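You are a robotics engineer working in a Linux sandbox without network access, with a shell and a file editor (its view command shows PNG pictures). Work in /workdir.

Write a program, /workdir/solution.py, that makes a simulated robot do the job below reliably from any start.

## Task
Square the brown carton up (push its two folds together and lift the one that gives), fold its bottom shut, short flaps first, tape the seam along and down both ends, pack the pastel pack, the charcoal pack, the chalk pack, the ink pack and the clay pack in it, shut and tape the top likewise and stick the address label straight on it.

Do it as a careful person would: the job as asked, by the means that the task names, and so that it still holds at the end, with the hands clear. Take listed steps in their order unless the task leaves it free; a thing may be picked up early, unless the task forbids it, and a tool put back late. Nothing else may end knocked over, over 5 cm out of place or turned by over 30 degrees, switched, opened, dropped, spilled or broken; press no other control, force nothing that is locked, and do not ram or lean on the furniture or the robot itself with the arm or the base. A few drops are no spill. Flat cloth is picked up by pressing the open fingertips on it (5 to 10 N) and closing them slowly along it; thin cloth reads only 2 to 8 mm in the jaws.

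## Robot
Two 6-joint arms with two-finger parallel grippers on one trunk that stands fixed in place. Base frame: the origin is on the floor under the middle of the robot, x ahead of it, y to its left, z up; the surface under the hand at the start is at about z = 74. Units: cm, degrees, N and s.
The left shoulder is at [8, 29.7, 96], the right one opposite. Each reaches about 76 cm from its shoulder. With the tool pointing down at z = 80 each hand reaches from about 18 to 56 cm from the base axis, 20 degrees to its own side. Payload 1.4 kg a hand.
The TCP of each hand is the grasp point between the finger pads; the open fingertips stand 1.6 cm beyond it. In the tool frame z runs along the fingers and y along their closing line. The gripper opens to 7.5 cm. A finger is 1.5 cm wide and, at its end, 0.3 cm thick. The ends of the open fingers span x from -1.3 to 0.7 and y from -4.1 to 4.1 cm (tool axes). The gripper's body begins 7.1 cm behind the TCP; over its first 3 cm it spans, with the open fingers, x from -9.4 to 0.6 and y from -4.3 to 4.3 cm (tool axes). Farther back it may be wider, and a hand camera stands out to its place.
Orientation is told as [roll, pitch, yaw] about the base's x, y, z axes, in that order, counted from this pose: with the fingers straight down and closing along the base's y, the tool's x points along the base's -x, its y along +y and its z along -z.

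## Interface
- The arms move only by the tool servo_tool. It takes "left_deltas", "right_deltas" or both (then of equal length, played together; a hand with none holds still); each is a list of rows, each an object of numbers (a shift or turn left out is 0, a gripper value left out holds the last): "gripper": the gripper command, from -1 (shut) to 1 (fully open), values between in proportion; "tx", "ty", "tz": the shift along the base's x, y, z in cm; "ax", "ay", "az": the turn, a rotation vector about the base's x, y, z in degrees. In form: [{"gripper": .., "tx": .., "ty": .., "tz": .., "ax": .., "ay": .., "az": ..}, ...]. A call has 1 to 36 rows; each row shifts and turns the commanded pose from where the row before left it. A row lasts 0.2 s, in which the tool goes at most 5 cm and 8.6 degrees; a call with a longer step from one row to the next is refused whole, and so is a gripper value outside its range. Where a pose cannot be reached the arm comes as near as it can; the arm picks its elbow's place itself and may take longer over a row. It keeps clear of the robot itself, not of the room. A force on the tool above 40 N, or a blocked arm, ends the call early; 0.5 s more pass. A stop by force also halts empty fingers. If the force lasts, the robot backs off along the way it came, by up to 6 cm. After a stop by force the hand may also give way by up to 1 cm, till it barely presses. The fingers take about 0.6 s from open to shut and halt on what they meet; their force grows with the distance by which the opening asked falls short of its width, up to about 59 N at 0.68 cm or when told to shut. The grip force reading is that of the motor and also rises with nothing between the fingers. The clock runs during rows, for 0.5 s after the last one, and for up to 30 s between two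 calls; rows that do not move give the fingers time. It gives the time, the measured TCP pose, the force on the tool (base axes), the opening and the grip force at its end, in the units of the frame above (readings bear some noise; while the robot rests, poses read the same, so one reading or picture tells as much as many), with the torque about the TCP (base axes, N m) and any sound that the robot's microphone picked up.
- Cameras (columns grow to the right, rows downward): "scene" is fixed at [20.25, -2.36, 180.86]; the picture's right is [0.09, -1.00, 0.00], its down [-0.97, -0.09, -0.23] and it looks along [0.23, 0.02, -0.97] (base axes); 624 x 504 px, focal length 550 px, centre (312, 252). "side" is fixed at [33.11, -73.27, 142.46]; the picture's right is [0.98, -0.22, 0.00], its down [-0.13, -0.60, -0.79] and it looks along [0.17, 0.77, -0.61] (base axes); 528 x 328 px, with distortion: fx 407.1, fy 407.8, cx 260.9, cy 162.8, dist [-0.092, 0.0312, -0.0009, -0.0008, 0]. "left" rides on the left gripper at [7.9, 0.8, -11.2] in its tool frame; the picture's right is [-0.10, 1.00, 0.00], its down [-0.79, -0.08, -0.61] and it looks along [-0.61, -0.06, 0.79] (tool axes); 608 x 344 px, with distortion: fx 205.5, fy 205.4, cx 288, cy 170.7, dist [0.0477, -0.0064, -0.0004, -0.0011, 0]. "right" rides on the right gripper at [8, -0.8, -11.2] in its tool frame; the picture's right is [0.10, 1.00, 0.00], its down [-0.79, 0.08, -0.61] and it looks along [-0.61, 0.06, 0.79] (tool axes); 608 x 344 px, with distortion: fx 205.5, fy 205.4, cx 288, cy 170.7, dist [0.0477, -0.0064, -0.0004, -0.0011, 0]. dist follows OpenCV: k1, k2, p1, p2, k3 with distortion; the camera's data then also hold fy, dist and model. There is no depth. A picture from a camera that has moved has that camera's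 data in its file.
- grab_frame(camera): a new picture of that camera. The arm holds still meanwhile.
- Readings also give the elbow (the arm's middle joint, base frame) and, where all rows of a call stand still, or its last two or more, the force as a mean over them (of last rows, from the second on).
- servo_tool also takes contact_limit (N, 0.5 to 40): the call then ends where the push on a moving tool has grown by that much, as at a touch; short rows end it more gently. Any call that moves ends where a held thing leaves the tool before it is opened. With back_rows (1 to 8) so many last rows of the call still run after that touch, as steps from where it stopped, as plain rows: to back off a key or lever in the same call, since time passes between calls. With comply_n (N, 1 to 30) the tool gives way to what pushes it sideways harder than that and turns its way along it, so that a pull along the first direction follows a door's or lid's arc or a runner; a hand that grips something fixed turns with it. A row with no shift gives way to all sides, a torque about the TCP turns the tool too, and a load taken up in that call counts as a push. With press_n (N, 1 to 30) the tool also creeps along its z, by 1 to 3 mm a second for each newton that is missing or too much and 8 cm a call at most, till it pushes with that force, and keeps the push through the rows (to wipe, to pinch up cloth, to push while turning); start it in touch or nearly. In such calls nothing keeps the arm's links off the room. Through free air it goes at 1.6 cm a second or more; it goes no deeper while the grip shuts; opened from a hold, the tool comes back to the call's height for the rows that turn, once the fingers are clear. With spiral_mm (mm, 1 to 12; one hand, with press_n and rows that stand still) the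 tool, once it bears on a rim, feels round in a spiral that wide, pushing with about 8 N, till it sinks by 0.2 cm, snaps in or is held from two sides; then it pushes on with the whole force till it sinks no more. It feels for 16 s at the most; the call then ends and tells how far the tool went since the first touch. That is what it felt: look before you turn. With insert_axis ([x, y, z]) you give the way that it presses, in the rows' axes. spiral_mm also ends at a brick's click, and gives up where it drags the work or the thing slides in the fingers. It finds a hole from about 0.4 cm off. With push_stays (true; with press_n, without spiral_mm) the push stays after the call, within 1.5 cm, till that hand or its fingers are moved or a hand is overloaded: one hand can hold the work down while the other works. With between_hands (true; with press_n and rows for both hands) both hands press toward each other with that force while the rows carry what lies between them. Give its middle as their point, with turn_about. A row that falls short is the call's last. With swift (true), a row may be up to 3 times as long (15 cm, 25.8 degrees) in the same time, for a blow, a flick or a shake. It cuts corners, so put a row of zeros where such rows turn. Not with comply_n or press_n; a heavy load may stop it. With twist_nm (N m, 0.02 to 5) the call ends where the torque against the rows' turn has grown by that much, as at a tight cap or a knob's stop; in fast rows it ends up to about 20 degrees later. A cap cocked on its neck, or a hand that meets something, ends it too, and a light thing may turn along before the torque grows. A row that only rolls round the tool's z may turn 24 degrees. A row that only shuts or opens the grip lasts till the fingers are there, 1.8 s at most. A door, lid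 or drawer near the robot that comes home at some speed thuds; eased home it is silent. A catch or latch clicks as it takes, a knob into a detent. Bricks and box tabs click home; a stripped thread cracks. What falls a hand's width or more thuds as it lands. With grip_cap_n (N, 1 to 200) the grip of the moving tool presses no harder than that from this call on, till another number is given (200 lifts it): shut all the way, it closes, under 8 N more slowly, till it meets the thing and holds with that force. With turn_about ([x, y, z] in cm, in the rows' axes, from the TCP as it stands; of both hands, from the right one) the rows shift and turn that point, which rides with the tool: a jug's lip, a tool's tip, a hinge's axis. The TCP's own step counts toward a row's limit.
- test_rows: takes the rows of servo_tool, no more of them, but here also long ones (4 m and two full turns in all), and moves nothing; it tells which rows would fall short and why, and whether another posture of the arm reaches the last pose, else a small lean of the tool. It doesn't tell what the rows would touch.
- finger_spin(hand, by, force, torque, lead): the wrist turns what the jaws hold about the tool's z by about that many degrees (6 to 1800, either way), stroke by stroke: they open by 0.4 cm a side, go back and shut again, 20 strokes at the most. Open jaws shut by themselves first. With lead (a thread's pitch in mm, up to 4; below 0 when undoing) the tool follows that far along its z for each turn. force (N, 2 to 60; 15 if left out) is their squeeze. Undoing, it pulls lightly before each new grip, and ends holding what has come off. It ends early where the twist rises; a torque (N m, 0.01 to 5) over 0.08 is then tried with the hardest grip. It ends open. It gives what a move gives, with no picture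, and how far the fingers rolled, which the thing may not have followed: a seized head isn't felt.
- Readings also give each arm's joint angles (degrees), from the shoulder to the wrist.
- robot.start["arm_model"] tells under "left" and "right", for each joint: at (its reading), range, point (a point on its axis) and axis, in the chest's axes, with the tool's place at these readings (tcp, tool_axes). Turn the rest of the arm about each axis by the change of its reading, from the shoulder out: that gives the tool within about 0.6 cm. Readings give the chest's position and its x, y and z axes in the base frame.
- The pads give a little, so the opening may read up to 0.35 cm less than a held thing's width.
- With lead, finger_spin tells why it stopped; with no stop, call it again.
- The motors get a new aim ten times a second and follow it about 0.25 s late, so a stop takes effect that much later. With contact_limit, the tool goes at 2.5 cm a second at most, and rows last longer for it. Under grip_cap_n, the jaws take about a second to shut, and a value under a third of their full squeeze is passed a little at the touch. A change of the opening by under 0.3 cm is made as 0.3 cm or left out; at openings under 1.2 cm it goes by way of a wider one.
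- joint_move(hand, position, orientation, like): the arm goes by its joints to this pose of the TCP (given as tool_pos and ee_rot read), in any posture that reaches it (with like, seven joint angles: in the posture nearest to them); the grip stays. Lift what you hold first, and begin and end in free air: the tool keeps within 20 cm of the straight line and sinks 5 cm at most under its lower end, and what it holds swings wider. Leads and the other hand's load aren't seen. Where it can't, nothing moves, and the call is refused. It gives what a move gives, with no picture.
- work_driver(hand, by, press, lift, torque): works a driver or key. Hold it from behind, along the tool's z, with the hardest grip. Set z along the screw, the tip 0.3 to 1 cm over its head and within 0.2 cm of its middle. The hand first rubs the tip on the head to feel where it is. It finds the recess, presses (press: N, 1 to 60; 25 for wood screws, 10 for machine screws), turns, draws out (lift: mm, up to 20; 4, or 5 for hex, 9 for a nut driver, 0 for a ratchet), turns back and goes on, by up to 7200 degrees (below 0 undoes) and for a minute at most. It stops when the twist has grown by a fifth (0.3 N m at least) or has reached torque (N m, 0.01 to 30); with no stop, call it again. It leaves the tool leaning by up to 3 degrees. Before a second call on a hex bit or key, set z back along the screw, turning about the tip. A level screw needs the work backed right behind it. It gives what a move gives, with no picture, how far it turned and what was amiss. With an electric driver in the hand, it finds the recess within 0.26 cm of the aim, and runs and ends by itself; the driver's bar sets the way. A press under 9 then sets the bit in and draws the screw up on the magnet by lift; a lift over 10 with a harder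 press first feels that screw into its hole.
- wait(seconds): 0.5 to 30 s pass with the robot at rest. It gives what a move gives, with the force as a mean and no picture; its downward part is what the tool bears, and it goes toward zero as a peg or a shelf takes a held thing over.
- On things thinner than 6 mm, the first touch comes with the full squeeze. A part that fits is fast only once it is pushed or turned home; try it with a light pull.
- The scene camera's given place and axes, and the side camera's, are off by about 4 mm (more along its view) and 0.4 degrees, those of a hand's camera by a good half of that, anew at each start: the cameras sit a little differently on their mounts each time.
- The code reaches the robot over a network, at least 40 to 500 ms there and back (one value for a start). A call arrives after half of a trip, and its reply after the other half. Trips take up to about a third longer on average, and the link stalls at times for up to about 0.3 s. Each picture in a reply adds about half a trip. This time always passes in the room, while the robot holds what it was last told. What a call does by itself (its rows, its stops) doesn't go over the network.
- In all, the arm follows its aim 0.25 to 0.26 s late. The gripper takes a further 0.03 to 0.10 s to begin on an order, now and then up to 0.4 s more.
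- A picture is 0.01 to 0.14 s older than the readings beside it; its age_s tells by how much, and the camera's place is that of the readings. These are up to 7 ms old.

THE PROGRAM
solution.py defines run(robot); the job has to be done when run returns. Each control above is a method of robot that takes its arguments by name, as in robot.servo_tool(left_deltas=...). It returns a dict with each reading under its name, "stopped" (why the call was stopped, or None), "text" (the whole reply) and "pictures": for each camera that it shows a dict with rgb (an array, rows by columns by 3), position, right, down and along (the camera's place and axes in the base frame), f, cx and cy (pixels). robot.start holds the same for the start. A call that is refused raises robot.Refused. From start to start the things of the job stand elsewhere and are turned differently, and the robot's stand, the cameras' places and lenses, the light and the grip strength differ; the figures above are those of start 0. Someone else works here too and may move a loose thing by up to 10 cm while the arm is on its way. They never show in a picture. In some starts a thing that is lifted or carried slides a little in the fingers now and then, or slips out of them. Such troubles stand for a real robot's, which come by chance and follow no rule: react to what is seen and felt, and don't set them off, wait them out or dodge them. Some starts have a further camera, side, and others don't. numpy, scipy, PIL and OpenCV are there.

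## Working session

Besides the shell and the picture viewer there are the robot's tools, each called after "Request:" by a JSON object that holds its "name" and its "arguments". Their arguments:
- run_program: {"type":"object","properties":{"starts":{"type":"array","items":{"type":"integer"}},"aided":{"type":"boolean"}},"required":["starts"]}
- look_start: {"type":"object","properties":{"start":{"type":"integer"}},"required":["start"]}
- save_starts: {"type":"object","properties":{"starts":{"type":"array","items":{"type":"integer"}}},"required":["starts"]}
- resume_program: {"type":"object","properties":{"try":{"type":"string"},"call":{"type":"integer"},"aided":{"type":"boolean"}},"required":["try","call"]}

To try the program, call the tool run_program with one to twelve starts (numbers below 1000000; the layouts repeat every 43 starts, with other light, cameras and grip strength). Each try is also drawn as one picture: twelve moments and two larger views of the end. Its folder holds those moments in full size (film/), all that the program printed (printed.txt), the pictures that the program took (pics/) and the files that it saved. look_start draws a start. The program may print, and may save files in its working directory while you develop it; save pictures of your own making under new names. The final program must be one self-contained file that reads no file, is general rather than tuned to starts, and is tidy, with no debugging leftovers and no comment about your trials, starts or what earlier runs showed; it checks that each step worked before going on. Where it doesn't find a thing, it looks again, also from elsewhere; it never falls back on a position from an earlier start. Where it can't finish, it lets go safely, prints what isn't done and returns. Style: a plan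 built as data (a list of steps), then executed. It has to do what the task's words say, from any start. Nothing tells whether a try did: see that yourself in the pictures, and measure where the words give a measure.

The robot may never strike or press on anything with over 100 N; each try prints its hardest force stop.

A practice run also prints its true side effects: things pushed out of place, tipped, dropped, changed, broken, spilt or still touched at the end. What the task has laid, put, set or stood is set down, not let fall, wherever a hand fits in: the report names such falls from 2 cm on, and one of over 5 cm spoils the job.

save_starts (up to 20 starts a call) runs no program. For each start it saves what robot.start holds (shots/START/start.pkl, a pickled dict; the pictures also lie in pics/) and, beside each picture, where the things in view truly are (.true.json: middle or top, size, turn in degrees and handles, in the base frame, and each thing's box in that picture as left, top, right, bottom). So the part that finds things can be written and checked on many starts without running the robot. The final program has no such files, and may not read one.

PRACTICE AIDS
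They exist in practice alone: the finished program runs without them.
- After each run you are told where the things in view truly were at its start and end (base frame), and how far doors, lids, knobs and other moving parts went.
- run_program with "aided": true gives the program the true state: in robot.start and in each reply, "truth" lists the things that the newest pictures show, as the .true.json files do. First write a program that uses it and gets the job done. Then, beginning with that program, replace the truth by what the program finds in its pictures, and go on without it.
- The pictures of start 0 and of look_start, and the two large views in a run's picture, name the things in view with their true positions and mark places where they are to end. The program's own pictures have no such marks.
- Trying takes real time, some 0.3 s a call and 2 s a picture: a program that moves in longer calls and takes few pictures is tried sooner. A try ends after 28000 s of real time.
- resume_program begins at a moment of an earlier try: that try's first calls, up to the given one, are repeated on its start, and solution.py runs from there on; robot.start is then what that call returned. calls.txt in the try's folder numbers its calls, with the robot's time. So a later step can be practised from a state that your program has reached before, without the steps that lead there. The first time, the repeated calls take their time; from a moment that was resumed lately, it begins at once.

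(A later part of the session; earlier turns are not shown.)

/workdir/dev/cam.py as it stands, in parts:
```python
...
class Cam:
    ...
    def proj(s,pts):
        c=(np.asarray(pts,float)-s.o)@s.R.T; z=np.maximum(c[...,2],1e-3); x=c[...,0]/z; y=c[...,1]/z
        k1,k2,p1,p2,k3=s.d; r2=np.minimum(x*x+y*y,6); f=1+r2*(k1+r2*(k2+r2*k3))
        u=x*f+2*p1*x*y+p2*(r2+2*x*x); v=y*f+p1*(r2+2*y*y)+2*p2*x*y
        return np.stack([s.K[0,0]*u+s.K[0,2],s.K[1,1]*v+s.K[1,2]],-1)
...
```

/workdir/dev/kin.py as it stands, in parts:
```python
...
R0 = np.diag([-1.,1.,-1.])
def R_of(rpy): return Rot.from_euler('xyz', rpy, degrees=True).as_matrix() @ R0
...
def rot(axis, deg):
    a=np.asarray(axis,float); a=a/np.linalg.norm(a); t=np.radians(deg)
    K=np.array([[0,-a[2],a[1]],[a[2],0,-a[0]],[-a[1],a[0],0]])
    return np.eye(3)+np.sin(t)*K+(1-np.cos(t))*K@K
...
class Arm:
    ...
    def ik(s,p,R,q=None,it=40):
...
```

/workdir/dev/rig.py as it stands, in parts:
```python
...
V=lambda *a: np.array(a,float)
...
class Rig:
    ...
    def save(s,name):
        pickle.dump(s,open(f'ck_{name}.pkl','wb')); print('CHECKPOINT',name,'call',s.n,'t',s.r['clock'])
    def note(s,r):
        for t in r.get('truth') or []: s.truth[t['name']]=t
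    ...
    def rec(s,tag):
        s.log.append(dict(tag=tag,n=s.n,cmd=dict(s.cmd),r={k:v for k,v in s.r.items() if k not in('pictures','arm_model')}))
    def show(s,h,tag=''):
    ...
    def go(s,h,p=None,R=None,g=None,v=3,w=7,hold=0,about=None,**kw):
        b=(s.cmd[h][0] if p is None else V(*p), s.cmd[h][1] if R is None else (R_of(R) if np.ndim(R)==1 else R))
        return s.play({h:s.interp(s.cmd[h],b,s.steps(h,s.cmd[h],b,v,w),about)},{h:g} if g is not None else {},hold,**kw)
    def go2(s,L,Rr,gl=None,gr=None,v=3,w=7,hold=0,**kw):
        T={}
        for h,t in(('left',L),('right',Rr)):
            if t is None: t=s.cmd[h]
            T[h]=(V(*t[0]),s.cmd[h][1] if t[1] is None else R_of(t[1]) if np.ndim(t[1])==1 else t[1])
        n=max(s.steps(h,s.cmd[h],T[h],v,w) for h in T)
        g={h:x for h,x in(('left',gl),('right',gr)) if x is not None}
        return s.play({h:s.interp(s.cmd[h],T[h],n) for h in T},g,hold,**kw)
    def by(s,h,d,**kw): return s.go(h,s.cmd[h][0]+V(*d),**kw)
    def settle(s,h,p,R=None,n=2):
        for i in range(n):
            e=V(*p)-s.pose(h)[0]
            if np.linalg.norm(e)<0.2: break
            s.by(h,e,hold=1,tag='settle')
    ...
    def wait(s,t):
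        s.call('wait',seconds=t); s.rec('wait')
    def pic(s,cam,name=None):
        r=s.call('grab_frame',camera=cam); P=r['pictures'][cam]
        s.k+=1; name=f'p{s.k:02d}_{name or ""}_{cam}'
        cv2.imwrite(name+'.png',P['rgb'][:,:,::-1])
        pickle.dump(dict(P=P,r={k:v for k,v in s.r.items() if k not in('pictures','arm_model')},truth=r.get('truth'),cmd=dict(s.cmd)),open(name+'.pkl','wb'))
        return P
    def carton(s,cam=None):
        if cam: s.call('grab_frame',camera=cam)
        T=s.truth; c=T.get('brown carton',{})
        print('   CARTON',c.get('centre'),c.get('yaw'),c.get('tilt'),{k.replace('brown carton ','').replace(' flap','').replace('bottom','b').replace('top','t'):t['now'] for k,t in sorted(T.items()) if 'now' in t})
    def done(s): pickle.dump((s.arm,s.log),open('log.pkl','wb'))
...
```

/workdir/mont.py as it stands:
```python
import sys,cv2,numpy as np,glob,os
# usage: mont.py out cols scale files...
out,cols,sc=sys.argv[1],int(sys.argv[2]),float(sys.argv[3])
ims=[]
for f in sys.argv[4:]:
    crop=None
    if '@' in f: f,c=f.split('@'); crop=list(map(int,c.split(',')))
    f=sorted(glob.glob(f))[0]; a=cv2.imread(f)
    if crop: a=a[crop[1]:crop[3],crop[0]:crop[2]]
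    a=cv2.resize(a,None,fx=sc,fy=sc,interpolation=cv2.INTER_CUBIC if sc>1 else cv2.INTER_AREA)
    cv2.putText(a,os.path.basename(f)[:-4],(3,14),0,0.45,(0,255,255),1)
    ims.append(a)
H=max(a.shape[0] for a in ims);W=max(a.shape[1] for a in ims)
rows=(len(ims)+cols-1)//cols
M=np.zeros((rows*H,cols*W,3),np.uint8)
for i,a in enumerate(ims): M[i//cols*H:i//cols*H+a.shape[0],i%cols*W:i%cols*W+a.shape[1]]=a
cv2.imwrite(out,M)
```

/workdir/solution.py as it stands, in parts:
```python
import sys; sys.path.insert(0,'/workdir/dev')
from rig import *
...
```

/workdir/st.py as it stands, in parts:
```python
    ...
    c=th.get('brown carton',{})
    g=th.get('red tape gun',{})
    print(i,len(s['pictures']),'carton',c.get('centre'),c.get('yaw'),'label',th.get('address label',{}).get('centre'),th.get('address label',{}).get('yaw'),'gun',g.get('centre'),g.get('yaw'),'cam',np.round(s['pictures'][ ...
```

View /workdir/v/a.png

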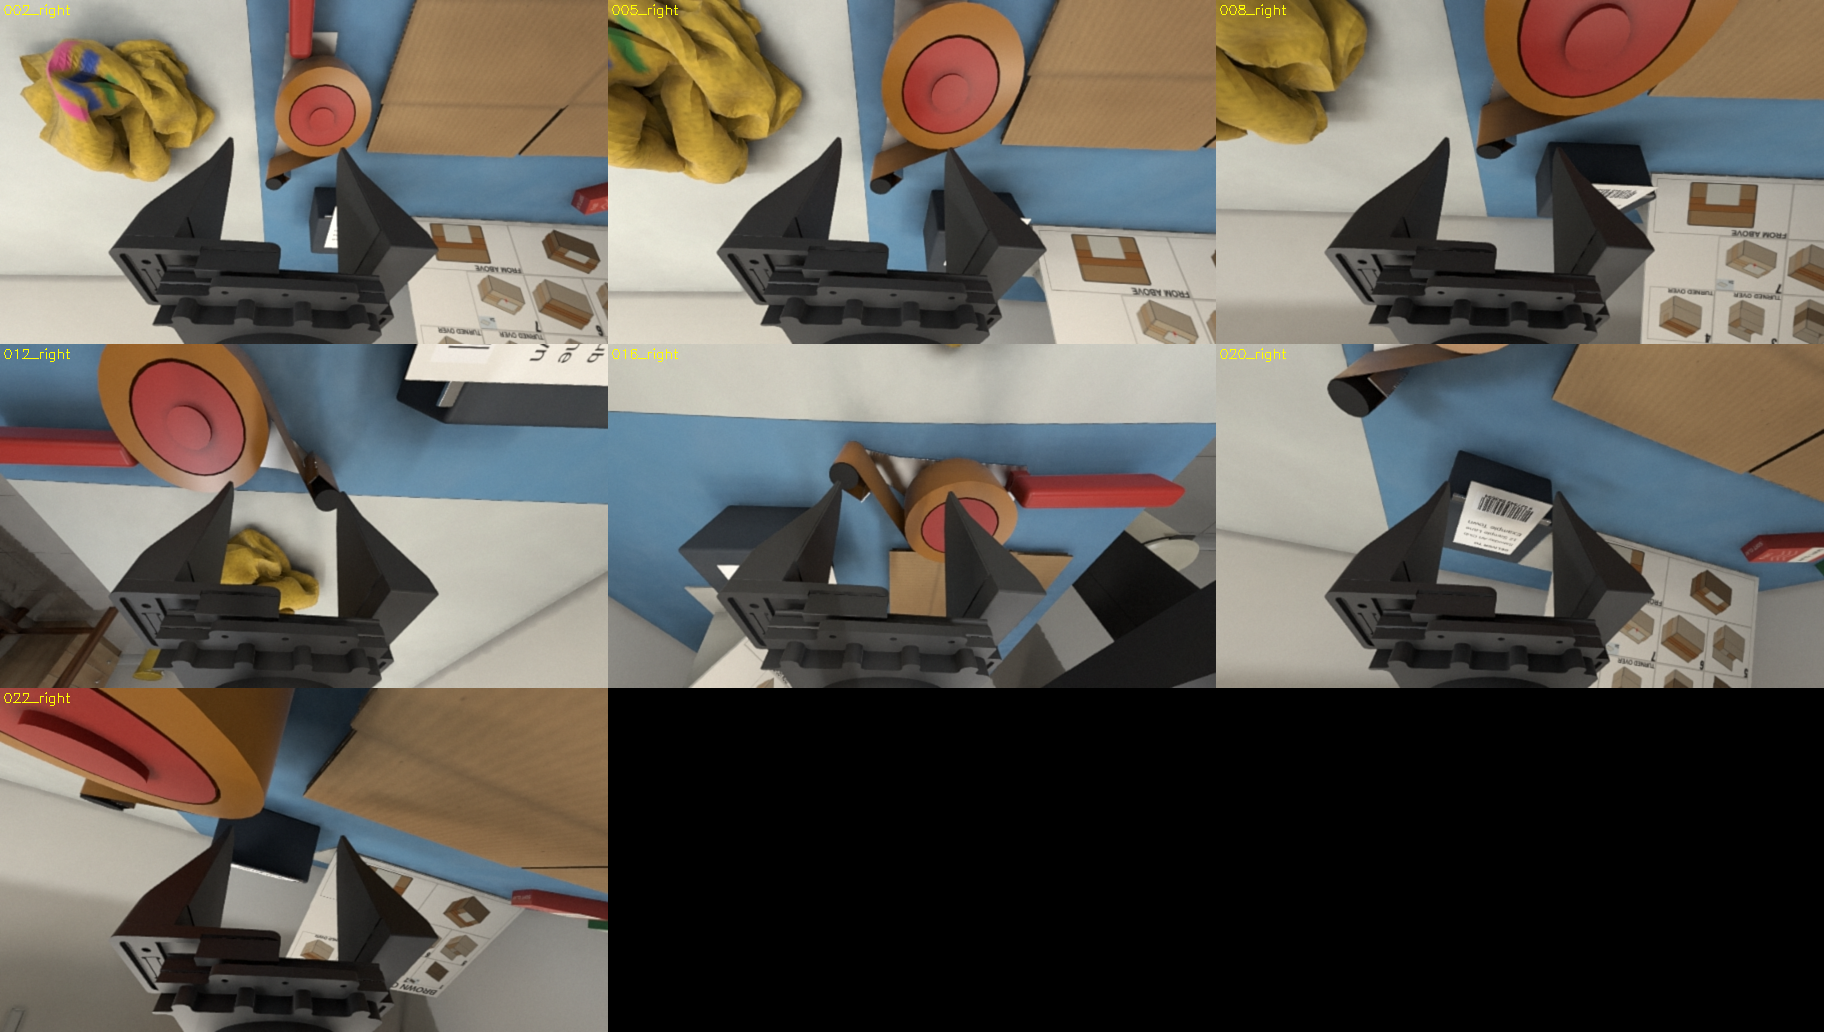

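```bash
cd /workdir; cat > dev/avg_gun.py <<'E'
import sys; sys.path.insert(0,'/workdir/dev')
import json,pickle,numpy as np,cv2
from cam import Cam
from kin import *
ims={z:[] for z in (74.2,79.6)}
k=25
for n in range(40):
    st=pickle.load(open(f'shots/{n}/start.pkl','rb'))
    T={t['name']:t for t in json.load(open(f'shots/{n}/pics/000_scene.true.json'))['things']}
    g=T.get('red tape gun')
    if not g: continue
    if n<6: print(n,g)
    c=Cam(st['pictures']['scene']); H=np.array(g['handles'][0]); R=rot([0,0,1],g['yaw'])
    if n<6: print('  centre in gun frame',R.T@(np.array(g['centre'])-H))
    for z in ims:
        xs,ys=np.meshgrid(np.arange(-9,28,1/k),np.arange(11,-8,-1/k))
        P=np.stack([xs,ys,np.full_like(xs,z-H[2])],-1)@R.T+H
        uv=c.proj(P).astype(np.float32); ims[z].append(cv2.remap(c.rgb,uv[...,0],uv[...,1],cv2.INTER_CUBIC).astype(np.float32))
out=[]
for z in ims:
    A=np.array(ims[z]); ref=np.median(A,0)
    f=lambda a: np.clip((a[...,0]-a[...,2])/(a.sum(-1)+30),0,1).astype(np.float32)
    for it in range(2):
        B=[]
        for a in A:
            m=cv2.matchTemplate(f(a),f(ref)[40:-40,40:-40],cv2.TM_CCOEFF_NORMED); _,s,_,l=cv2.minMaxLoc(m)
            if s>0.75: B.append(np.roll(a,(40-l[1],40-l[0]),(0,1)))
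        ref=np.median(B,0)
    print(len(A),len(B))
    im=ref.astype(np.uint8)[:,:,::-1].copy()
    for x in range(-8,28,2):
        cv2.putText(im,str(x),((x+9)*k-5,12),0,.4,(0,0,0))
        for y in range(-6,11,2): cv2.circle(im,((x+9)*k,(11-y)*k),1,(0,255,0),-1)
    for y in range(-6,11,2): cv2.putText(im,str(y),(2,(11-y)*k+4),0,.4,(0,0,0))
    out.append(im)
cv2.imwrite('v/a.png',np.vstack(out))
E
python dev/avg_gun.py
```

```text
4 {'name': 'red tape gun', 'centre': [42.4, -29.6, 76.9], 'size': [30.7, 12.5, 5.8], 'yaw': 2.0, 'tilt': 0, 'foot_top_z': [74.0, 79.8], 'handles': [[33.1, -31.6, 76.9]], 'box': [385, 325, 506, 419]}
  centre in gun frame [9.36413368 1.67421633 0.        ]
12 9
12 9
```

View /workdir/v/a.png

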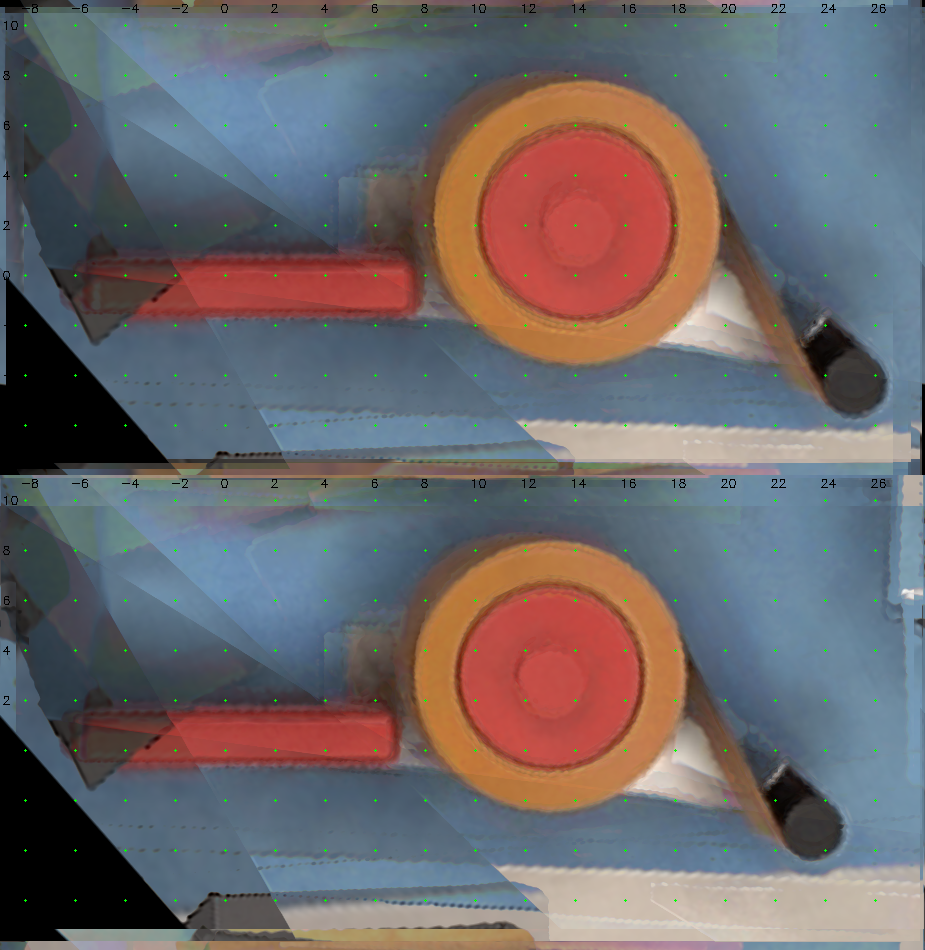

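```bash
cd /workdir
cat > solution.py <<'E'
import sys; sys.path.insert(0,'/workdir/dev')
from rig import *
ROLLER=V(23.4,-3.3,0); GRASP=V(3,0,-0.4)
def work(p,t,e):
    e=np.radians(e); x=-(np.cos(e)*t+np.sin(e)*Z); z=np.cross(Z,t)
    R=np.array([x,np.cross(z,x),z]).T
    return p+R@(GRASP-ROLLER),R@R0
def run(robot):
    g=Rig(robot)
    def gun():
        t=g.truth['red tape gun']; print('  GUN',t.get('centre'),t.get('yaw'),t.get('tilt'),t.get('handles'),[ (k,v) for k,v in g.truth.items() if 'tape' in k and 'gun' not in k])
    try:
        g.go2((V(42,32,93),R_of([0,0,-100])),(V(36,-30,93),R0),hold=2)
        g.pic('right','gun'); gun()
        t=g.truth['red tape gun']; Rg=rot(Z,t['yaw']); p=V(*t['handles'][0])+Rg@GRASP
        g.go('right',p+Z*5,Rg@R0,g=0.5,hold=2); g.settle('right',p+Z*5)
        g.by('right',-Z*5,v=1.5,hold=1); g.settle('right',p)
        g.pic('right','pre')
        g.go('right',g=-1,hold=5); gun()
        g.by('right',Z*8,v=1.5,hold=3); g.pic('side','lift'); gun()
        g.save('lifted')
        tt=V(-0.6,0.8,0); p0=V(42,-14,76.3)
        g.go('right',V(38,-25,98),hold=0)
        g.go('right',*work(p0+Z*5,tt,60),hold=3); g.pic('side','hover'); g.pic('left','hover'); gun()
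        g.save('hover')
        for k in range(3):
            g.by('right',-Z*3,v=0.7,hold=2); g.pic('left','down'); gun()
        g.save('down')
        for k in range(3):
            g.by('right',tt*4,v=0.8,hold=2); g.pic('left','pull'); gun(); g.carton()
        g.pic('side'); g.save('pulled')
    finally: g.done()
E
```

```text
(no output)
```

Request:
{"name": "run_program", "arguments": {"starts": [39], "aided": true}}

```text
start 39: the program crashed; ended at 16 s after 10 calls; force stops 0; side effects: parcel gun is still touched; picture: runs/012_start39/film.png
truly, at the start (base frame, cm): brown carton middle [33.1, 3.2, 74.2], turned -80.0 degrees; pastel pack middle [41.2, 26.0, 75.2], turned -178.0 degrees; brown carton inside top [28.7, 2.5, 81.8], turned -80.0 degrees; charcoal pack middle [30.7, 37.0, 75.1], turned 94.0 degrees; chalk pack middle [55.1, 13.8, 75.4], turned -60.0 degrees; ink pack middle [63.8, 33.4, 76.0], turned -92.0 degrees; clay pack middle [63.3, 2.5, 75.2], turned -75.0 degrees; address label middle [68.5, -21.7, 81.5], turned -100.0 degrees; brown carton front bottom flap middle [24.3, 1.8, 74.2], turned to 0.0 degrees (shut 90.0, open 0.0); brown carton left bottom flap middle [24.1, 5.3, 74.8], turned to 0.0 degrees (shut 90.0, open 0.0); brown carton back bottom flap middle [26.8, -13.0, 75.1], turned to 0.0 degrees (shut 90.0, open 0.0); brown carton left wall middle [32.5, 6.7, 74.8], turned to 2.0 degrees (shut 90.0, open 0.0); brown carton back wall middle [35.6, -11.5, 75.1], turned to 178.0 degrees (shut 90.0, open 0.0); brown carton right bottom flap middle [27.8, -16.4, 74.4], turned to -0.0 degrees (shut 90.0, open 0.0); brown carton right wall middle [36.2, -15.0, 74.4], turned to 2.0 degrees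 (shut 90.0, open 0.0); brown carton front top flap middle [41.8, 4.7, 74.2], turned to 0.0 degrees (shut 90.0, open 0.0)
truly, at the end (base frame, cm): brown carton middle [33.1, 3.2, 74.2], turned -80.0 degrees; pastel pack middle [41.2, 26.0, 75.2], turned -178.0 degrees; brown carton inside top [28.7, 2.5, 81.8], turned -80.0 degrees; charcoal pack middle [30.7, 37.0, 75.1], turned 94.0 degrees; chalk pack middle [55.1, 13.8, 75.4], turned -60.0 degrees; ink pack middle [63.8, 33.4, 76.0], turned -92.0 degrees; clay pack middle [63.3, 2.5, 75.2], turned -75.0 degrees; address label middle [68.5, -21.7, 81.5], turned -100.0 degrees; red tape gun middle [43.4, -22.5, 97.1], turned 11.0 degrees; brown carton back wall middle [35.6, -11.5, 75.1], turned to 178.0 degrees (shut 90.0, open 0.0); brown carton back bottom flap middle [26.8, -13.0, 75.1], turned to 0.0 degrees (shut 90.0, open 0.0); brown carton back top flap middle [44.3, -10.1, 75.1], turned to 0.0 degrees (shut 90.0, open 0.0); brown carton left top flap middle [40.9, 8.1, 74.8], turned to 0.0 degrees (shut 90.0, open 0.0); brown carton left wall middle [32.5, 6.7, 74.8], turned to 2.0 degrees (shut 90.0, open 0.0); brown carton front top flap middle [41.8, 4.7, 74.2], turned to 0.0 degrees (shut 90.0, open 0.0); yellow t-shirt middle [48.1, -52.8, 77.2], its own corners (two of the hem, then the upper outer ends) [[48.9, -64.4, 74.2], [51.4, -50.5, 74.1], [43.4, -51.8, 74.1], [50.9, -56.8, 76.3]], the middle of its top edge [47.1, -60.8, 77.8], 20% lying open
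truly, parts that move: brown carton front bottom flap turns from 90 (shut) to 0 (open) degrees: 0 at the start, 0 to 0 on the way, 0 at the end; brown carton left bottom flap turns from 90 (shut) to 0 (open) degrees: 0 at the start, 0 to 0 on the way, 0 at the end; brown carton back bottom flap turns from 90 (shut) to 0 (open) degrees: 0 at the start, 0 to 0 on the way, 0 at the end; brown carton left wall turns from 90 (shut) to 0 (open) degrees: 2 at the start, 2 to 2 on the way, 2 at the end; brown carton back wall turns from 90 (shut) to 0 (open) degrees: 178 at the start, 178 to 178 on the way, 178 at the end; brown carton right bottom flap turns from 90 (shut) to 0 (open) degrees: -0 at the start, -0 to -0 on the way, -0 at the end; brown carton right wall turns from 90 (shut) to 0 (open) degrees: 2 at the start, 2 to 2 on the way, 2 at the end; brown carton front top flap turns from 90 (shut) to 0 (open) degrees: 0 at the start, 0 to 0 on the way, 0 at the end
[1]  l t4.0 p[41.5 31.8 93.5] e[-0.5 -0.2  0.5] dq[ 0.5 -1.6  1.   0.2  0.3  0.7] F[-1.7, -0.2, 0.0] w7.5   
[1]  r t4.0 p[ 35.3 -30.   93. ] e[-0.7  0.  -0. ] dq[ 0.3 -0.7  1.1  0.5  0.7  0.7] F[-3.0, 1.1, -0.6] w7.5   
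  GUN [41.9, -30.9, 76.9] 13.0 0 [[33.2, -34.6, 76.9]] []
[3]  r t6.2 p[ 36.4 -33.8  82.3] e[0.3 0.1 0.8] dq[ 0.2 -0.9 -0.7  1.   0.4  0.6] F[0.1, 0.0, 2.4] w5.6   
[4] settle r t7.3 p[ 36.2 -34.   81.6] e[0.3 0.  0.8] dq[ 0.2 -1.  -0.7  1.1  0.3  0.4] F[0.6, 1.6, 1.1] w5.6   
[5]  r t8.9 p[ 36.2 -34.   76.6] e[ 0.3 -0.   0.8] dq[ 0.1 -1.2 -0.6  1.1  0.3  0.3] F[0.3, 1.3, 1.8] w5.6   
[7]  r t11.1 p[ 36.2 -34.   76.6] e[0.4 0.  0.8] dq[ 0.  -1.2 -0.6  1.1 -0.1  0. ] F[0.4, -0.6, 4.3] w2.2   
  GUN [41.9, -31.0, 76.9] 12.0 1 [[33.1, -34.6, 77.0]] []
[8]  r t13.5 p[ 34.1 -33.8  82.3] e[-1.7  0.2 -1.5] dq[0.  2.3 1.5 0.5 0.  0. ] F[-0.1, 1.2, -5.7] w2.18   
  GUN [39.9, -31.0, 81.9] 11.0 5 [[31.1, -34.5, 82.8]] []
CHECKPOINT lifted call 9 t 13.5
[10]  r t15.5 p[ 37.8 -25.5  97. ] e[-0.2 -0.5 -1. ] dq[-0.6  0.1  2.3 -1.5  0.2 -1.6] F[-1.5, 0.2, -5.2] w2.18   
Traceback (most recent call last):
  File "solution.py", line 24, in run
    g.go('right',*work(p0+Z*5,tt,60),hold=3); g.pic('side','hover'); g.pic('left','hover'); gun()
    ~~~~^^^^^^^^^^^^^^^^^^^^^^^^^^^^^^^^^^^^
  File "/workdir/dev/rig.py", line 78, in go
    return s.play({h:s.interp(s.cmd[h],b,s.steps(h,s.cmd[h],b,v,w),about)},{h:g} if g is not None else {},hold,**kw)
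           ~~~~~~^^^^^^^^^^^^^^^^^^^^^^^^^^^^^^^^^^^^^^^^^^^^^^^^^^^^^^^^^^^^^^^^^^^^^^^^^^^^^^^^^^^^^^^^^^^^^^^^^^^
  File "/workdir/dev/rig.py", line 58, in play
    if e>0.1 or q[2]<12: raise RuntimeError(f'unreachable {h} row {j} {b[0]} {rpy_of(b[1])} q{q} e{e}')
                         ^^^^^^^^^^^^^^^^^^^^^^^^^^^^^^^^^^^^^^^^^^^^^^^^^^^^^^^^^^^^^^^^^^^^^^^^^^^^^^
RuntimeError: unreachable right row 16 [ 37.93 -11.15 100.12] [ 74.04  42.32 -47.47] q[  7.91  -0.19 155.53 -48.84  45.68 118.  ] e1.3377095538352093
```

```bash
cd /workdir; cat > dev/reach_gun.py <<'E'
import sys; sys.path.insert(0,'/workdir/dev')
from rig import *
st=pickle.load(open('shots/39/start.pkl','rb'))
A=Arm(st['arm_model']['right'],V(*st['chest position']))
print(A.lim.T)
ROLLER=V(23.4,-3.3,0); GRASP=V(3,0,-0.4)
def work(p,t,e,lam):
    e=np.radians(e); x=-(np.cos(e)*t+np.sin(e)*Z); z=np.cross(Z,t)
    R=np.array([x,np.cross(z,x),z]).T
    return p+R@(GRASP-ROLLER),R@rot(Y,-lam)@R0
def best(p,R):
    out=None
    for q0 in ([0,30,90,60,30,60],[0,30,90,60,150,60],[0,30,90,0,40,100],[0,30,90,60,150,-60]):
        q,e=A.ik(p,R,q0,it=80)
        if e<0.05:
            m=np.minimum(q-A.lim[:,0],A.lim[:,1]-q).min()
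            if out is None or m>out[0]: out=(m,q)
    return out
if __name__=='__main__':
  for lam in (0,30,45):
    print('lean',lam)
    for a in (130,160,180,200,220,250,0):
        t=rot(Z,a)@X; c=V(42,-3,86)
        s=''
        for d,dz,e in ((-12,-6,100),(-11,0,85),(0,0,60),(11,0,45),(12,-6,20)):
            b=best(*work(c+t*d+Z*dz,t,e,lam)); s+='  '+('-'*26 if b is None else ' '.join('%4d'%x for x in b[1]).ljust(26))+' |'
        print('%4d'%a,s)
E
python dev/reach_gun.py; python mont.py v/a.png 2 1.5 shots/4/pics/000_side.png shots/7/pics/000_side.png shots/4/pics/000_scene.png shots/7/pics/000_scene.png
```

```text
[[-148.  -88.    2.  -88.    2. -118.]
 [ 173.  118.  175.   88.  178.  118.]]
lean 0
 130   -------------------------- |  -------------------------- |  -------------------------- |  -------------------------- |    79   50  126  -87  129  110 |
 160   -------------------------- |  -------------------------- |  -------------------------- |  -------------------------- |  -------------------------- |
 180   -------------------------- |  -------------------------- |  -------------------------- |  -------------------------- |  -------------------------- |
 200   -------------------------- |  -------------------------- |  -------------------------- |  -------------------------- |     9   48  138   83   10  -69 |
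 220   -------------------------- |  -------------------------- |  -------------------------- |  -------------------------- |  -------------------------- |
 250   -------------------------- |  -------------------------- |  -------------------------- |  -------------------------- |  -------------------------- |
   0   -------------------------- |  -------------------------- |  -------------------------- |  -------------------------- |  -------------------------- |
lean 30
 130   -------------------------- |  -------------------------- |  -------------------------- |  -------------------------- |  -------------------------- |
 160   -------------------------- |  -------------------------- |  -------------------------- |  -------------------------- |  -------------------------- |
 180   -------------------------- |    12   46   48   59   33  113 |    22   -6  130    4   45  117 |  -------------------------- |  -------------------------- |
 200   -------------------------- |  -------------------------- |    14    9  107   41   27   80 |     9  -28  147   32   23   71 |  -------------------------- |
 220   -------------------------- |  -------------------------- |  -------------------------- |  -------------------------- |   -20   37  131   82   33  -57 |
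 250   -------------------------- |  -------------------------- |  -------------------------- |  -------------------------- |  -------------------------- |
   0   -------------------------- |  -------------------------- |  -------------------------- |  -------------------------- |  -------------------------- |
lean 45
 130   -------------------------- |  -------------------------- |  -------------------------- |  -------------------------- |  -------------------------- |
 160   -------------------------- |  -------------------------- |  -------------------------- |  -------------------------- |  -------------------------- |
 180   -------------------------- |  -------------------------- |    27  -10  123   20   62  116 |  -------------------------- |  -------------------------- |
 200   -------------------------- |  -------------------------- |    17    2  108   41   43   86 |    14  -43  148   34   41   83 |  -------------------------- |
 220   -------------------------- |  -------------------------- |    13   22   81   76   37   50 |    -7   -1  120   80   32   12 |   -28   26  141   70   28  -48 |
 250   -------------------------- |  -------------------------- |  -------------------------- |  -------------------------- |  -------------------------- |
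   0   -------------------------- |  -------------------------- |  -------------------------- |  -------------------------- |  -------------------------- |
```

View /workdir/v/a.png

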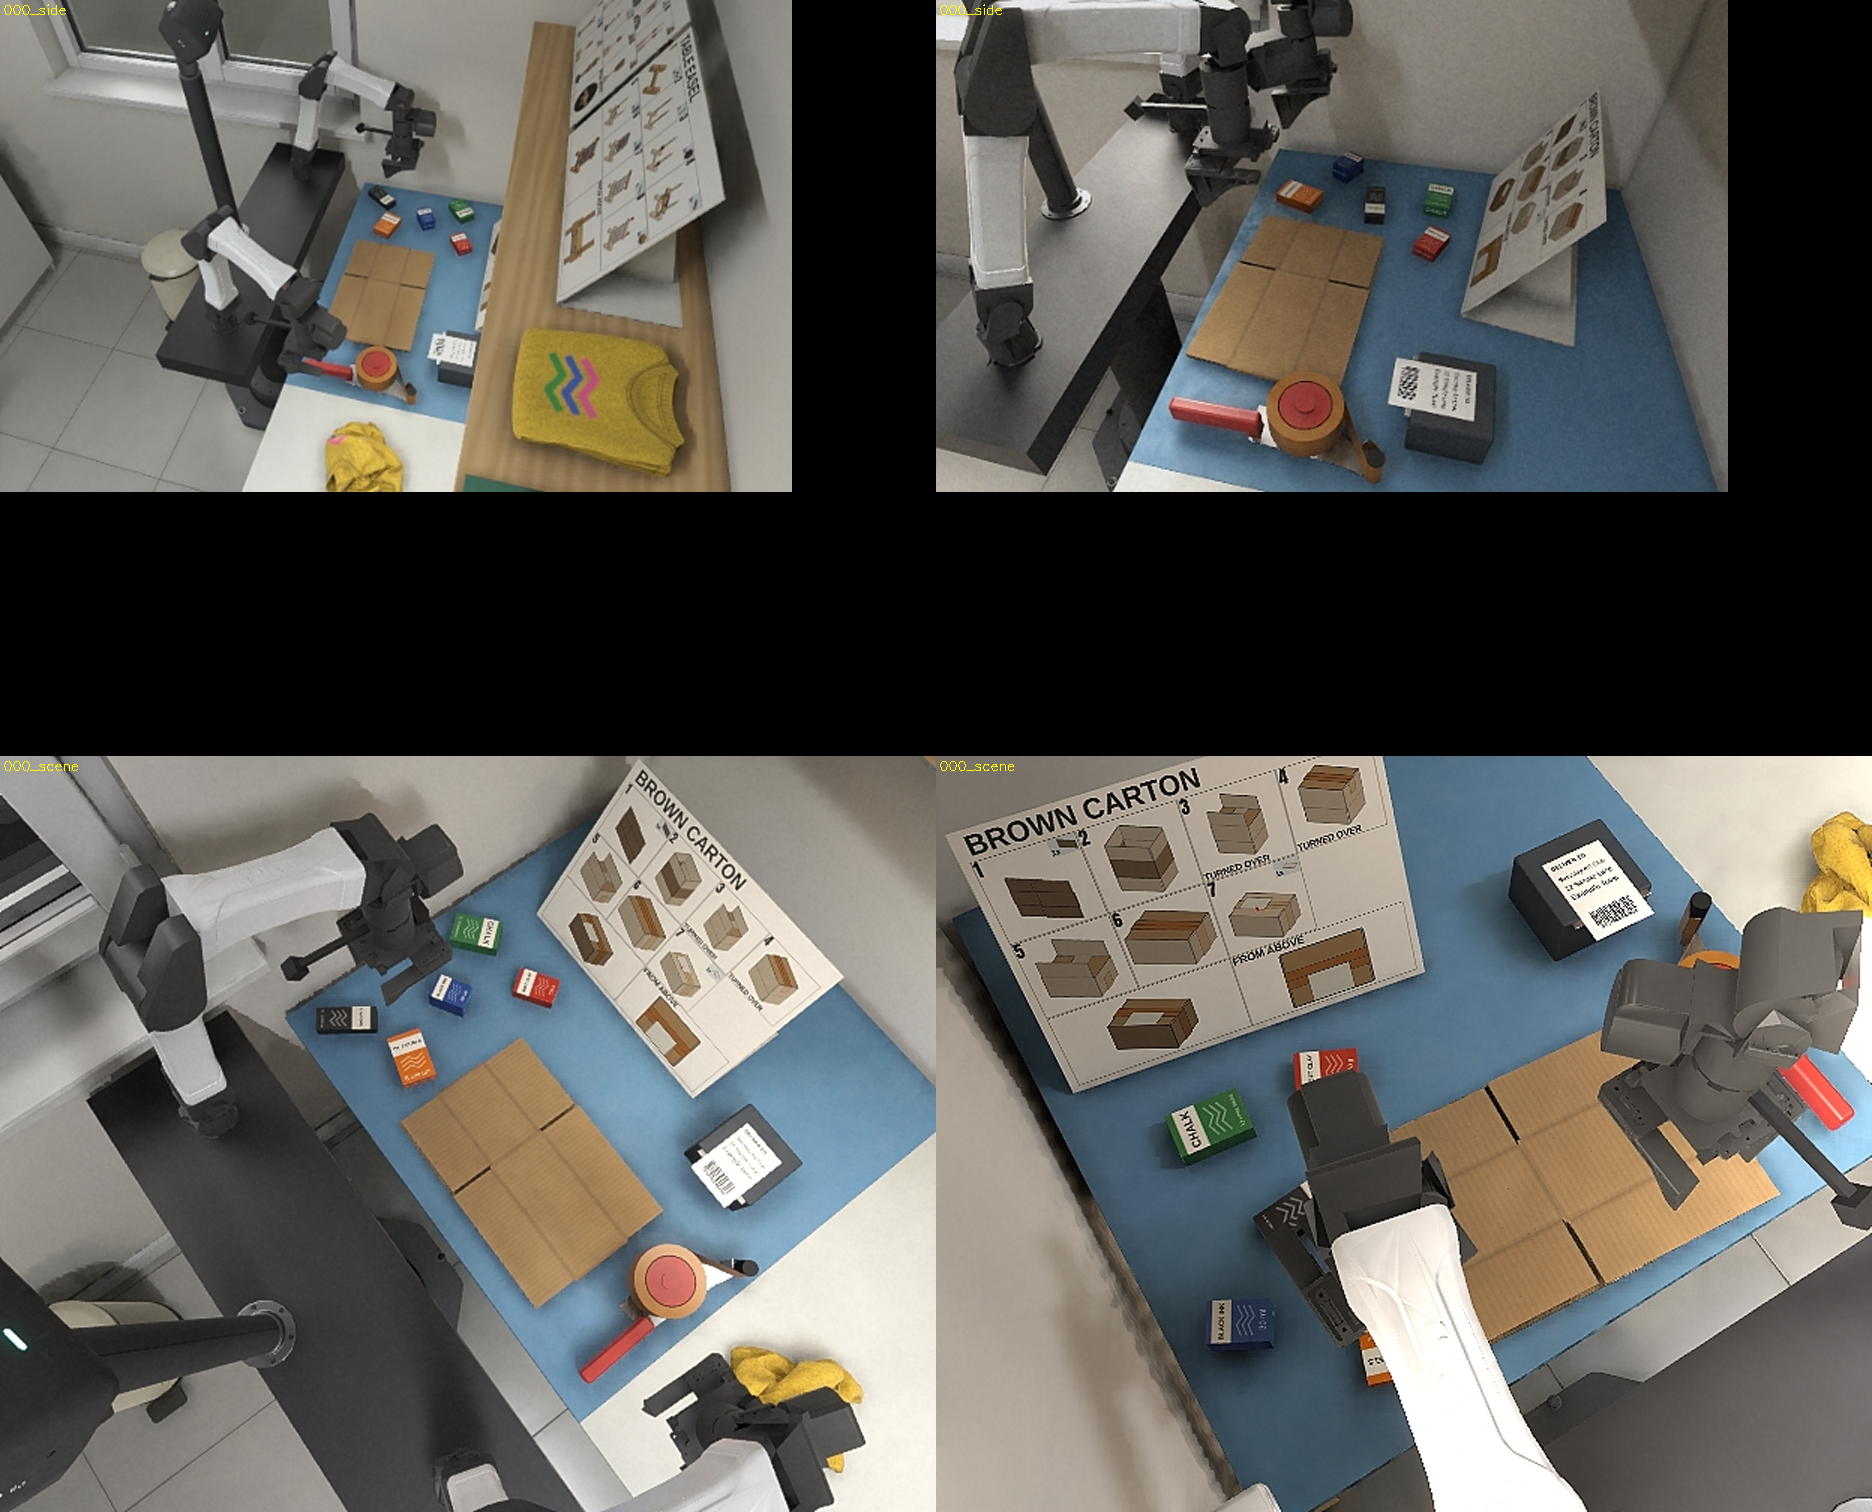

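```bash
cd /workdir; cat > dev/lay.py <<'E'
import json,glob,numpy as np
def things(n):
    T={}
    for f in glob.glob(f'/workdir/shots/{n}/pics/*.true.json'):
        for t in json.load(open(f))['things']: T.setdefault(t['name'],t)
    return T
E
cat > dev/reach_gun2.py <<'E'
import sys; sys.path.insert(0,'/workdir/dev')
from reach_gun import *
from lay import things
for n in range(40):
    T=things(n); g=T.get('red tape gun'); c=T['brown carton']
    s=f"{n:2d} carton {c['centre'][:2]} {c['yaw']:.0f} "
    if g and 'handles' in g:
        Rg=rot(Z,g['yaw']); p=V(*g['handles'][0])+Rg@GRASP; s+=f"gun {g['handles'][0][:2]} {g['yaw']:.0f}"
        s=s.ljust(60)
        for lam in (30,45):
            q,e=A.ik(p,Rg@rot(Y,-lam)@R0,[0,0,130,20,90,0],it=80); s+=' | '+' '.join('%4d'%x for x in q)+(' X' if e>.1 else '  ')
    l=T.get('address label'); s+=f" label {l['centre'][:2]} {l['yaw']}" if l else ''
    print(s)
E
python dev/reach_gun2.py
```

```text
[[-148.  -88.    2.  -88.    2. -118.]
 [ 173.  118.  175.   88.  178.  118.]]
 0 carton [40.0, 3.1] -71  label [71.5, -22.8] -119.0
 1 carton [36.3, 5.3] -88  label [65.6, -23.7] -78.0
 2 carton [35.4, 7.2] -86  label [60.7, -26.3] -79.0
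 3 carton [30.1, 4.7] -68  label [60.8, -21.1] -123.0
 4 carton [40.5, 5.5] -90 gun [33.1, -31.6] 2                |   -3   16  147  -13   87   -4   |   -4   18  161  -44   85   -4   label [64.5, -21.0] -90.0
 5 carton [35.5, 5.5] -90  label [59.5, -21.0] -90.0
 6 carton [41.6, 5.3] -80  label [63.5, -19.7] -94.0
 7 carton [39.1, 5.5] -94  label [63.0, -21.6] -92.0
 8 carton [33.0, 4.7] -102  label [64.5, -21.6] -66.0
 9 carton [33.3, 9.1] -77  label [73.6, -19.0] -115.0Traceback (most recent call last):
  File "/workdir/dev/reach_gun2.py", line 5, in <module>
    T=things(n); g=T.get('red tape gun'); c=T['brown carton']
                                            ~^^^^^^^^^^^^^^^^
KeyError: 'brown carton'
```

```bash
cd /workdir; sed -i "s/c=T\['brown carton'\]/c=T.get('brown carton',dict(centre=[0,0],yaw=0))/" dev/reach_gun2.py; python dev/reach_gun2.py | cut -c1-170
```

```text
[[-148.  -88.    2.  -88.    2. -118.]
 [ 173.  118.  175.   88.  178.  118.]]
 0 carton [40.0, 3.1] -71  label [71.5, -22.8] -119.0
 1 carton [36.3, 5.3] -88  label [65.6, -23.7] -78.0
 2 carton [35.4, 7.2] -86  label [60.7, -26.3] -79.0
 3 carton [30.1, 4.7] -68  label [60.8, -21.1] -123.0
 4 carton [40.5, 5.5] -90 gun [33.1, -31.6] 2                |   -3   16  147  -13   87   -4   |   -4   18  161  -44   85   -4   label [64.5, -21.0] -90.0
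 5 carton [35.5, 5.5] -90  label [59.5, -21.0] -90.0
 6 carton [41.6, 5.3] -80  label [63.5, -19.7] -94.0
 7 carton [39.1, 5.5] -94  label [63.0, -21.6] -92.0
 8 carton [33.0, 4.7] -102  label [64.5, -21.6] -66.0
 9 carton [33.3, 9.1] -77  label [73.6, -19.0] -115.0
10 carton [0, 0] 0 gun [43.1, -26.6] 2                       |    5   31  121   -2   91    2   |    5   29  137  -31   92    2   label [74.5, -16.0] -90.0
11 carton [38.4, 6.7] -86  label [73.9, -13.1] -82.0
12 carton [0, 0] 0  label [77.2, -23.1] -84.0
13 carton [40.5, 5.5] -90  label [64.5, -21.0] -90.0
14 carton [40.5, 5.5] -90  label [64.5, -21.0] -90.0
15 carton [40.5, 5.5] -90  label [64.5, -21.0] -90.0
16 carton [50.5, 5.5] -90  label [74.5, -21.0] -90.0
17 carton [36.8, 7.4] -69  label [68.7, -22.9] -108.0
18 carton [37.6, 17.9] -112 gun [28.3, -22.8] 16             |   18   10  156  -16   91    1   |   18   14  170  -49   91    1   label [68.2, -9.7] -69.0
19 carton [40.5, 5.5] -90  label [64.5, -21.0] -90.0
20 carton [0, 0] 0 gun [42.5, -22.8] -4                      |   11   31  121   -1   97   13   |   13   29  136  -29  102   12   label [75.1, -21.0] -93.0
21 carton [34.9, 13.6] -76  label [72.5, -11.6] -91.0
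22 carton [35.5, 5.5] -90 gun [28.1, -31.6] 2                |   -4    8  159  -17   86   -5   |   -6   13  172  -51   84   -5   label [59.5, -21.0] -90.0
23 carton [35.5, 10.2] -77  label [67.2, -24.8] -90.0
24 carton [36.2, 15.8] -81  label [65.1, -12.3] -78.0
25 carton [34.4, 4.1] -86  label [74.9, -19.7] -80.0
26 carton [50.5, 5.5] -90 gun [41.8, -29.7] 3                |    0   28  125   -4   88   -2   |    0   27  141  -33   87   -2   label [73.8, -25.0] -82.0
27 carton [34.3, 5.5] -87  label [59.9, -24.1] -77.0
28 carton [46.3, 4.0] -84  label [75.4, -23.5] -102.0
29 carton [40.6, 6.0] -85  label [66.6, -20.1] -86.0
30 carton [40.5, 5.5] -90 gun [33.1, -31.6] 2                |   -3   16  147  -13   87   -4   |   -4   18  161  -44   85   -4   label [64.5, -21.0] -90.0
31 carton [43.8, 4.2] -89  label [69.8, -26.3] -96.0
32 carton [36.3, 3.9] -78 gun [35.8, -30.9] -4               |   -1   20  141  -11   91    2   |   -1   20  155  -41   92    2   label [67.7, -17.5] -94.0
33 carton [45.7, 9.4] -87 gun [33.2, -25.7] -7               |    9   16  146  -11   98   14   |   13   18  159  -41  104   14   label [68.4, -13.6] -78.0
34 carton [38.6, 10.0] -90 gun [27.4, -25.3] 3               |   13    7  159  -17   95    8   |   15   13  173  -50   98    9   label [59.0, -16.4] -79.0
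35 carton [35.5, 5.5] -90 gun [28.1, -31.6] 2                |   -4    8  159  -17   86   -5   |   -6   13  172  -51   84   -5   label [59.5, -21.0] -90.0
36 carton [35.5, 5.5] -90  label [59.5, -21.0] -90.0
37 carton [28.1, 4.6] -103 gun [23.4, -32.2] -7              |   -7    0  169  -18   89    0   |   -7    5  175  -54   89    0 X label [58.0, -21.0] -73.0
38 carton [38.9, 4.4] -79  label [68.8, -22.7] -79.0
39 carton [33.1, 3.2] -80  label [68.5, -21.7] -100.0
```

```bash
cd /workdir; cat > dev/reach_gun3.py <<'E'
import sys; sys.path.insert(0,'/workdir/dev')
from reach_gun import *
def path(c,a,lam,prof):
    t=rot(Z,a)@X; q=[10,20,100,60,40,60]; Q=[]
    for d,dz,e in prof:
        q,err=A.ik(*work(c+t*d+Z*dz,t,e,lam),q,it=60)
        if err>.05: return -err,None
        Q.append(q)
    Q=np.array(Q); lim=A.lim.copy(); lim[2]=(20,170); lim[1,0]=-40
    return np.minimum(Q-lim[:,0],lim[:,1]-Q).min(),Q
for top in (85,92.3):
  for lam in (20,30,45,60,90):
    for cx in (38,48):
        res=[]
        for cy in (-10,0,10):
            for a in range(160,281,10):
                prof=((0,1,55),(-12.6,-4,75),(-11,1.2,70),(0,1.2,55),(11,1.2,45),(12.6,-4,45),(12.6,-4,70))
                m,Q=path(V(cx,cy,top),a,lam,prof); res.append((m,cy,a,Q))
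        res.sort(key=lambda r:-r[0])
        print(top,lam,cx,[(round(m,1),cy,a) for m,cy,a,Q in res[:5]], '' if res[0][3] is None else res[0][3][[1,3,5]].round().astype(int).tolist())
E
time python dev/reach_gun3.py
```

```text
[[-148.  -88.    2.  -88.    2. -118.]
 [ 173.  118.  175.   88.  178.  118.]]
85 20 38 [(np.float64(2.6), -10, 190), (np.float64(-0.3), 10, 200), (np.float64(-0.5), 0, 190), (np.float64(-0.6), 0, 200), (np.float64(-1.5), -10, 200)] [[7, 42, 73, 58, 19, 80], [4, -6, 131, 35, 17, 74], [-6, -32, 164, 52, 14, 38]]
85 20 48 [(np.float64(-0.4), -10, 170), (np.float64(-0.6), -10, 180), (np.float64(-0.9), 10, 190), (np.float64(-1.1), 0, 180), (np.float64(-1.3), 0, 190)] 
85 30 38 [(np.float64(-0.3), 0, 190), (np.float64(-0.8), -10, 170), (np.float64(-1.3), -10, 200), (np.float64(-1.3), 10, 200), (np.float64(-1.3), 0, 210)] 
85 30 48 [(np.float64(0.5), -10, 180), (np.float64(-1.0), 0, 180), (np.float64(-1.3), -10, 170), (np.float64(-1.8), 0, 190), (np.float64(-2.2), -10, 190)] [[4, 55, 46, 58, 31, 98], [7, 0, 124, 13, 35, 100], [15, -36, 170, -11, 42, 106]]
85 45 38 [(np.float64(3.0), -10, 200), (np.float64(-0.6), 10, 200), (np.float64(-1.3), -10, 170), (np.float64(-1.5), 10, 190), (np.float64(-1.6), -10, 210)] [[12, 42, 58, 73, 43, 78], [4, -12, 122, 51, 38, 68], [-27, -34, 154, 80, 32, 12]]
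85 45 48 [(np.float64(-0.5), 10, 230), (np.float64(-1.8), 0, 180), (np.float64(-1.9), -10, 190), (np.float64(-2.4), 10, 180), (np.float64(-2.4), -10, 220)] 
85 60 38 [(np.float64(-0.2), -10, 210), (np.float64(-1.8), 0, 210), (np.float64(-1.9), 0, 250), (np.float64(-2.2), -10, 240), (np.float64(-2.5), 10, 190)] 
85 60 48 [(np.float64(-0.1), -10, 170), (np.float64(-0.1), 0, 180), (np.float64(-0.5), -10, 180), (np.float64(-0.7), 10, 240), (np.float64(-0.9), -10, 230)] 
85 90 38 [(np.float64(4.7), -10, 230), (np.float64(2.7), -10, 240), (np.float64(-0.1), -10, 250), (np.float64(-0.4), -10, 260), (np.float64(-1.1), -10, 270)] [[30, 42, 41, 83, 85, 70], [8, -15, 111, 57, 67, 54], [-42, -25, 136, 71, 45, -3]]
85 90 48 [(np.float64(-0.1), 10, 260), (np.float64(-0.1), -10, 260), (np.float64(-0.4), -10, 180), (np.float64(-2.6), 0, 270), (np.float64(-2.8), 10, 270)] 
92.3 20 38 [(np.float64(0.2), -10, 190), (np.float64(-0.1), -10, 180), (np.float64(-0.4), 10, 200), (np.float64(-0.5), 0, 190), (np.float64(-1.7), -10, 170)] [[7, 41, 59, 74, 19, 80], [4, -10, 117, 53, 17, 74], [-6, -40, 150, 75, 14, 38]]
92.3 20 48 [(np.float64(-0.4), -10, 170), (np.float64(-0.9), 10, 190), (np.float64(-1.1), 0, 180), (np.float64(-3.3), 0, 190), (np.float64(-3.9), -10, 160)] 
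92.3 30 38 [(np.float64(-0.3), 0, 190), (np.float64(-0.8), -10, 170), (np.float64(-1.2), -10, 180), (np.float64(-1.5), 0, 220), (np.float64(-1.8), 10, 190)] 
92.3 30 48 [(np.float64(-0.5), 0, 180), (np.float64(-0.8), -10, 180), (np.float64(-1.3), -10, 170), (np.float64(-1.5), 10, 220), (np.float64(-2.8), 10, 180)] 
92.3 45 38 [(np.float64(-1.3), -10, 170), (np.float64(-1.5), 10, 190), (np.float64(-1.7), 0, 200), (np.float64(-2.0), 0, 190), (np.float64(-2.0), 0, 180)] 
92.3 45 48 [(np.float64(-0.7), -10, 210), (np.float64(-1.9), 0, 220), (np.float64(-2.4), -10, 180), (np.float64(-2.4), 10, 180), (np.float64(-2.7), -10, 170)] 
92.3 60 38 [(np.float64(-0.5), 0, 190), (np.float64(-2.1), 0, 200), (np.float64(-2.5), 10, 190), (np.float64(-2.8), -10, 190), (np.float64(-3.4), -10, 170)] 
92.3 60 48 [(np.float64(-0.1), -10, 170), (np.float64(-0.1), 0, 180), (np.float64(-0.8), 10, 230), (np.float64(-1.9), -10, 220), (np.float64(-2.9), -10, 180)] 
92.3 90 38 [(np.float64(-1.4), 10, 270), (np.float64(-3.0), 10, 200), (np.float64(-3.8), -10, 200), (np.float64(-3.8), -10, 260), (np.float64(-4.6), -10, 210)] 
92.3 90 48 [(np.float64(-0.4), -10, 180), (np.float64(-1.5), 10, 250), (np.float64(-2.4), 0, 250), (np.float64(-3.4), 10, 190), (np.float64(-3.6), 10, 260)] 
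real	0m8.344s
user	0m8.453s
sys	0m0.062s
```

```bash
cd /workdir
cat >> dev/rig.py <<'E'
def resume_at(robot,run,n):
    s=Rig.__new__(Rig); s.robot=robot; s.arm,log=pickle.load(open(f'/workdir/runs/{run}/log.pkl','rb'))
    s.log=[]; s.truth={}; s.k=0; s.verbose=True; s.n=n
    l=[l for l in log if l['n']<=n][-1]; s.r=l['r']; s.cmd=dict(l['cmd']); s.note(s.r); s.note(robot.start)
    return s
E
tail -3 runs/011_start39/calls.txt | cut -c1-200
cat > solution.py <<'E'
import sys; sys.path.insert(0,'/workdir/dev')
from rig import *
def run(robot):
    g=resume_at(robot,'011_start39',28); g.verbose=False
    psi=-80; Rc=rot(Z,psi+90); u=Rc@-Y
    def w(t=''): 
        print(t,'L',g.r['left_tool_pos'],g.r['left_force'],'R',g.r['right_tool_pos'],g.r['right_force'],(g.r['stopped'] or '')[:50]); g.carton('side')
    try:
        w()
        for k in range(4):
            g.by('left',-u*3,v=1,hold=2); w('back')
        g.wait(3); w('wait'); g.pic('side')
        g.by('right',Z*0.5+u*1.5,hold=2); w('right off')
        g.wait(5); w('wait'); g.pic('side'); g.pic('scene')
    finally: g.done()
E
```

```text
26 35.3 s servo_tool
27 37.4 s servo_tool
28 37.5 s grab_frame
```

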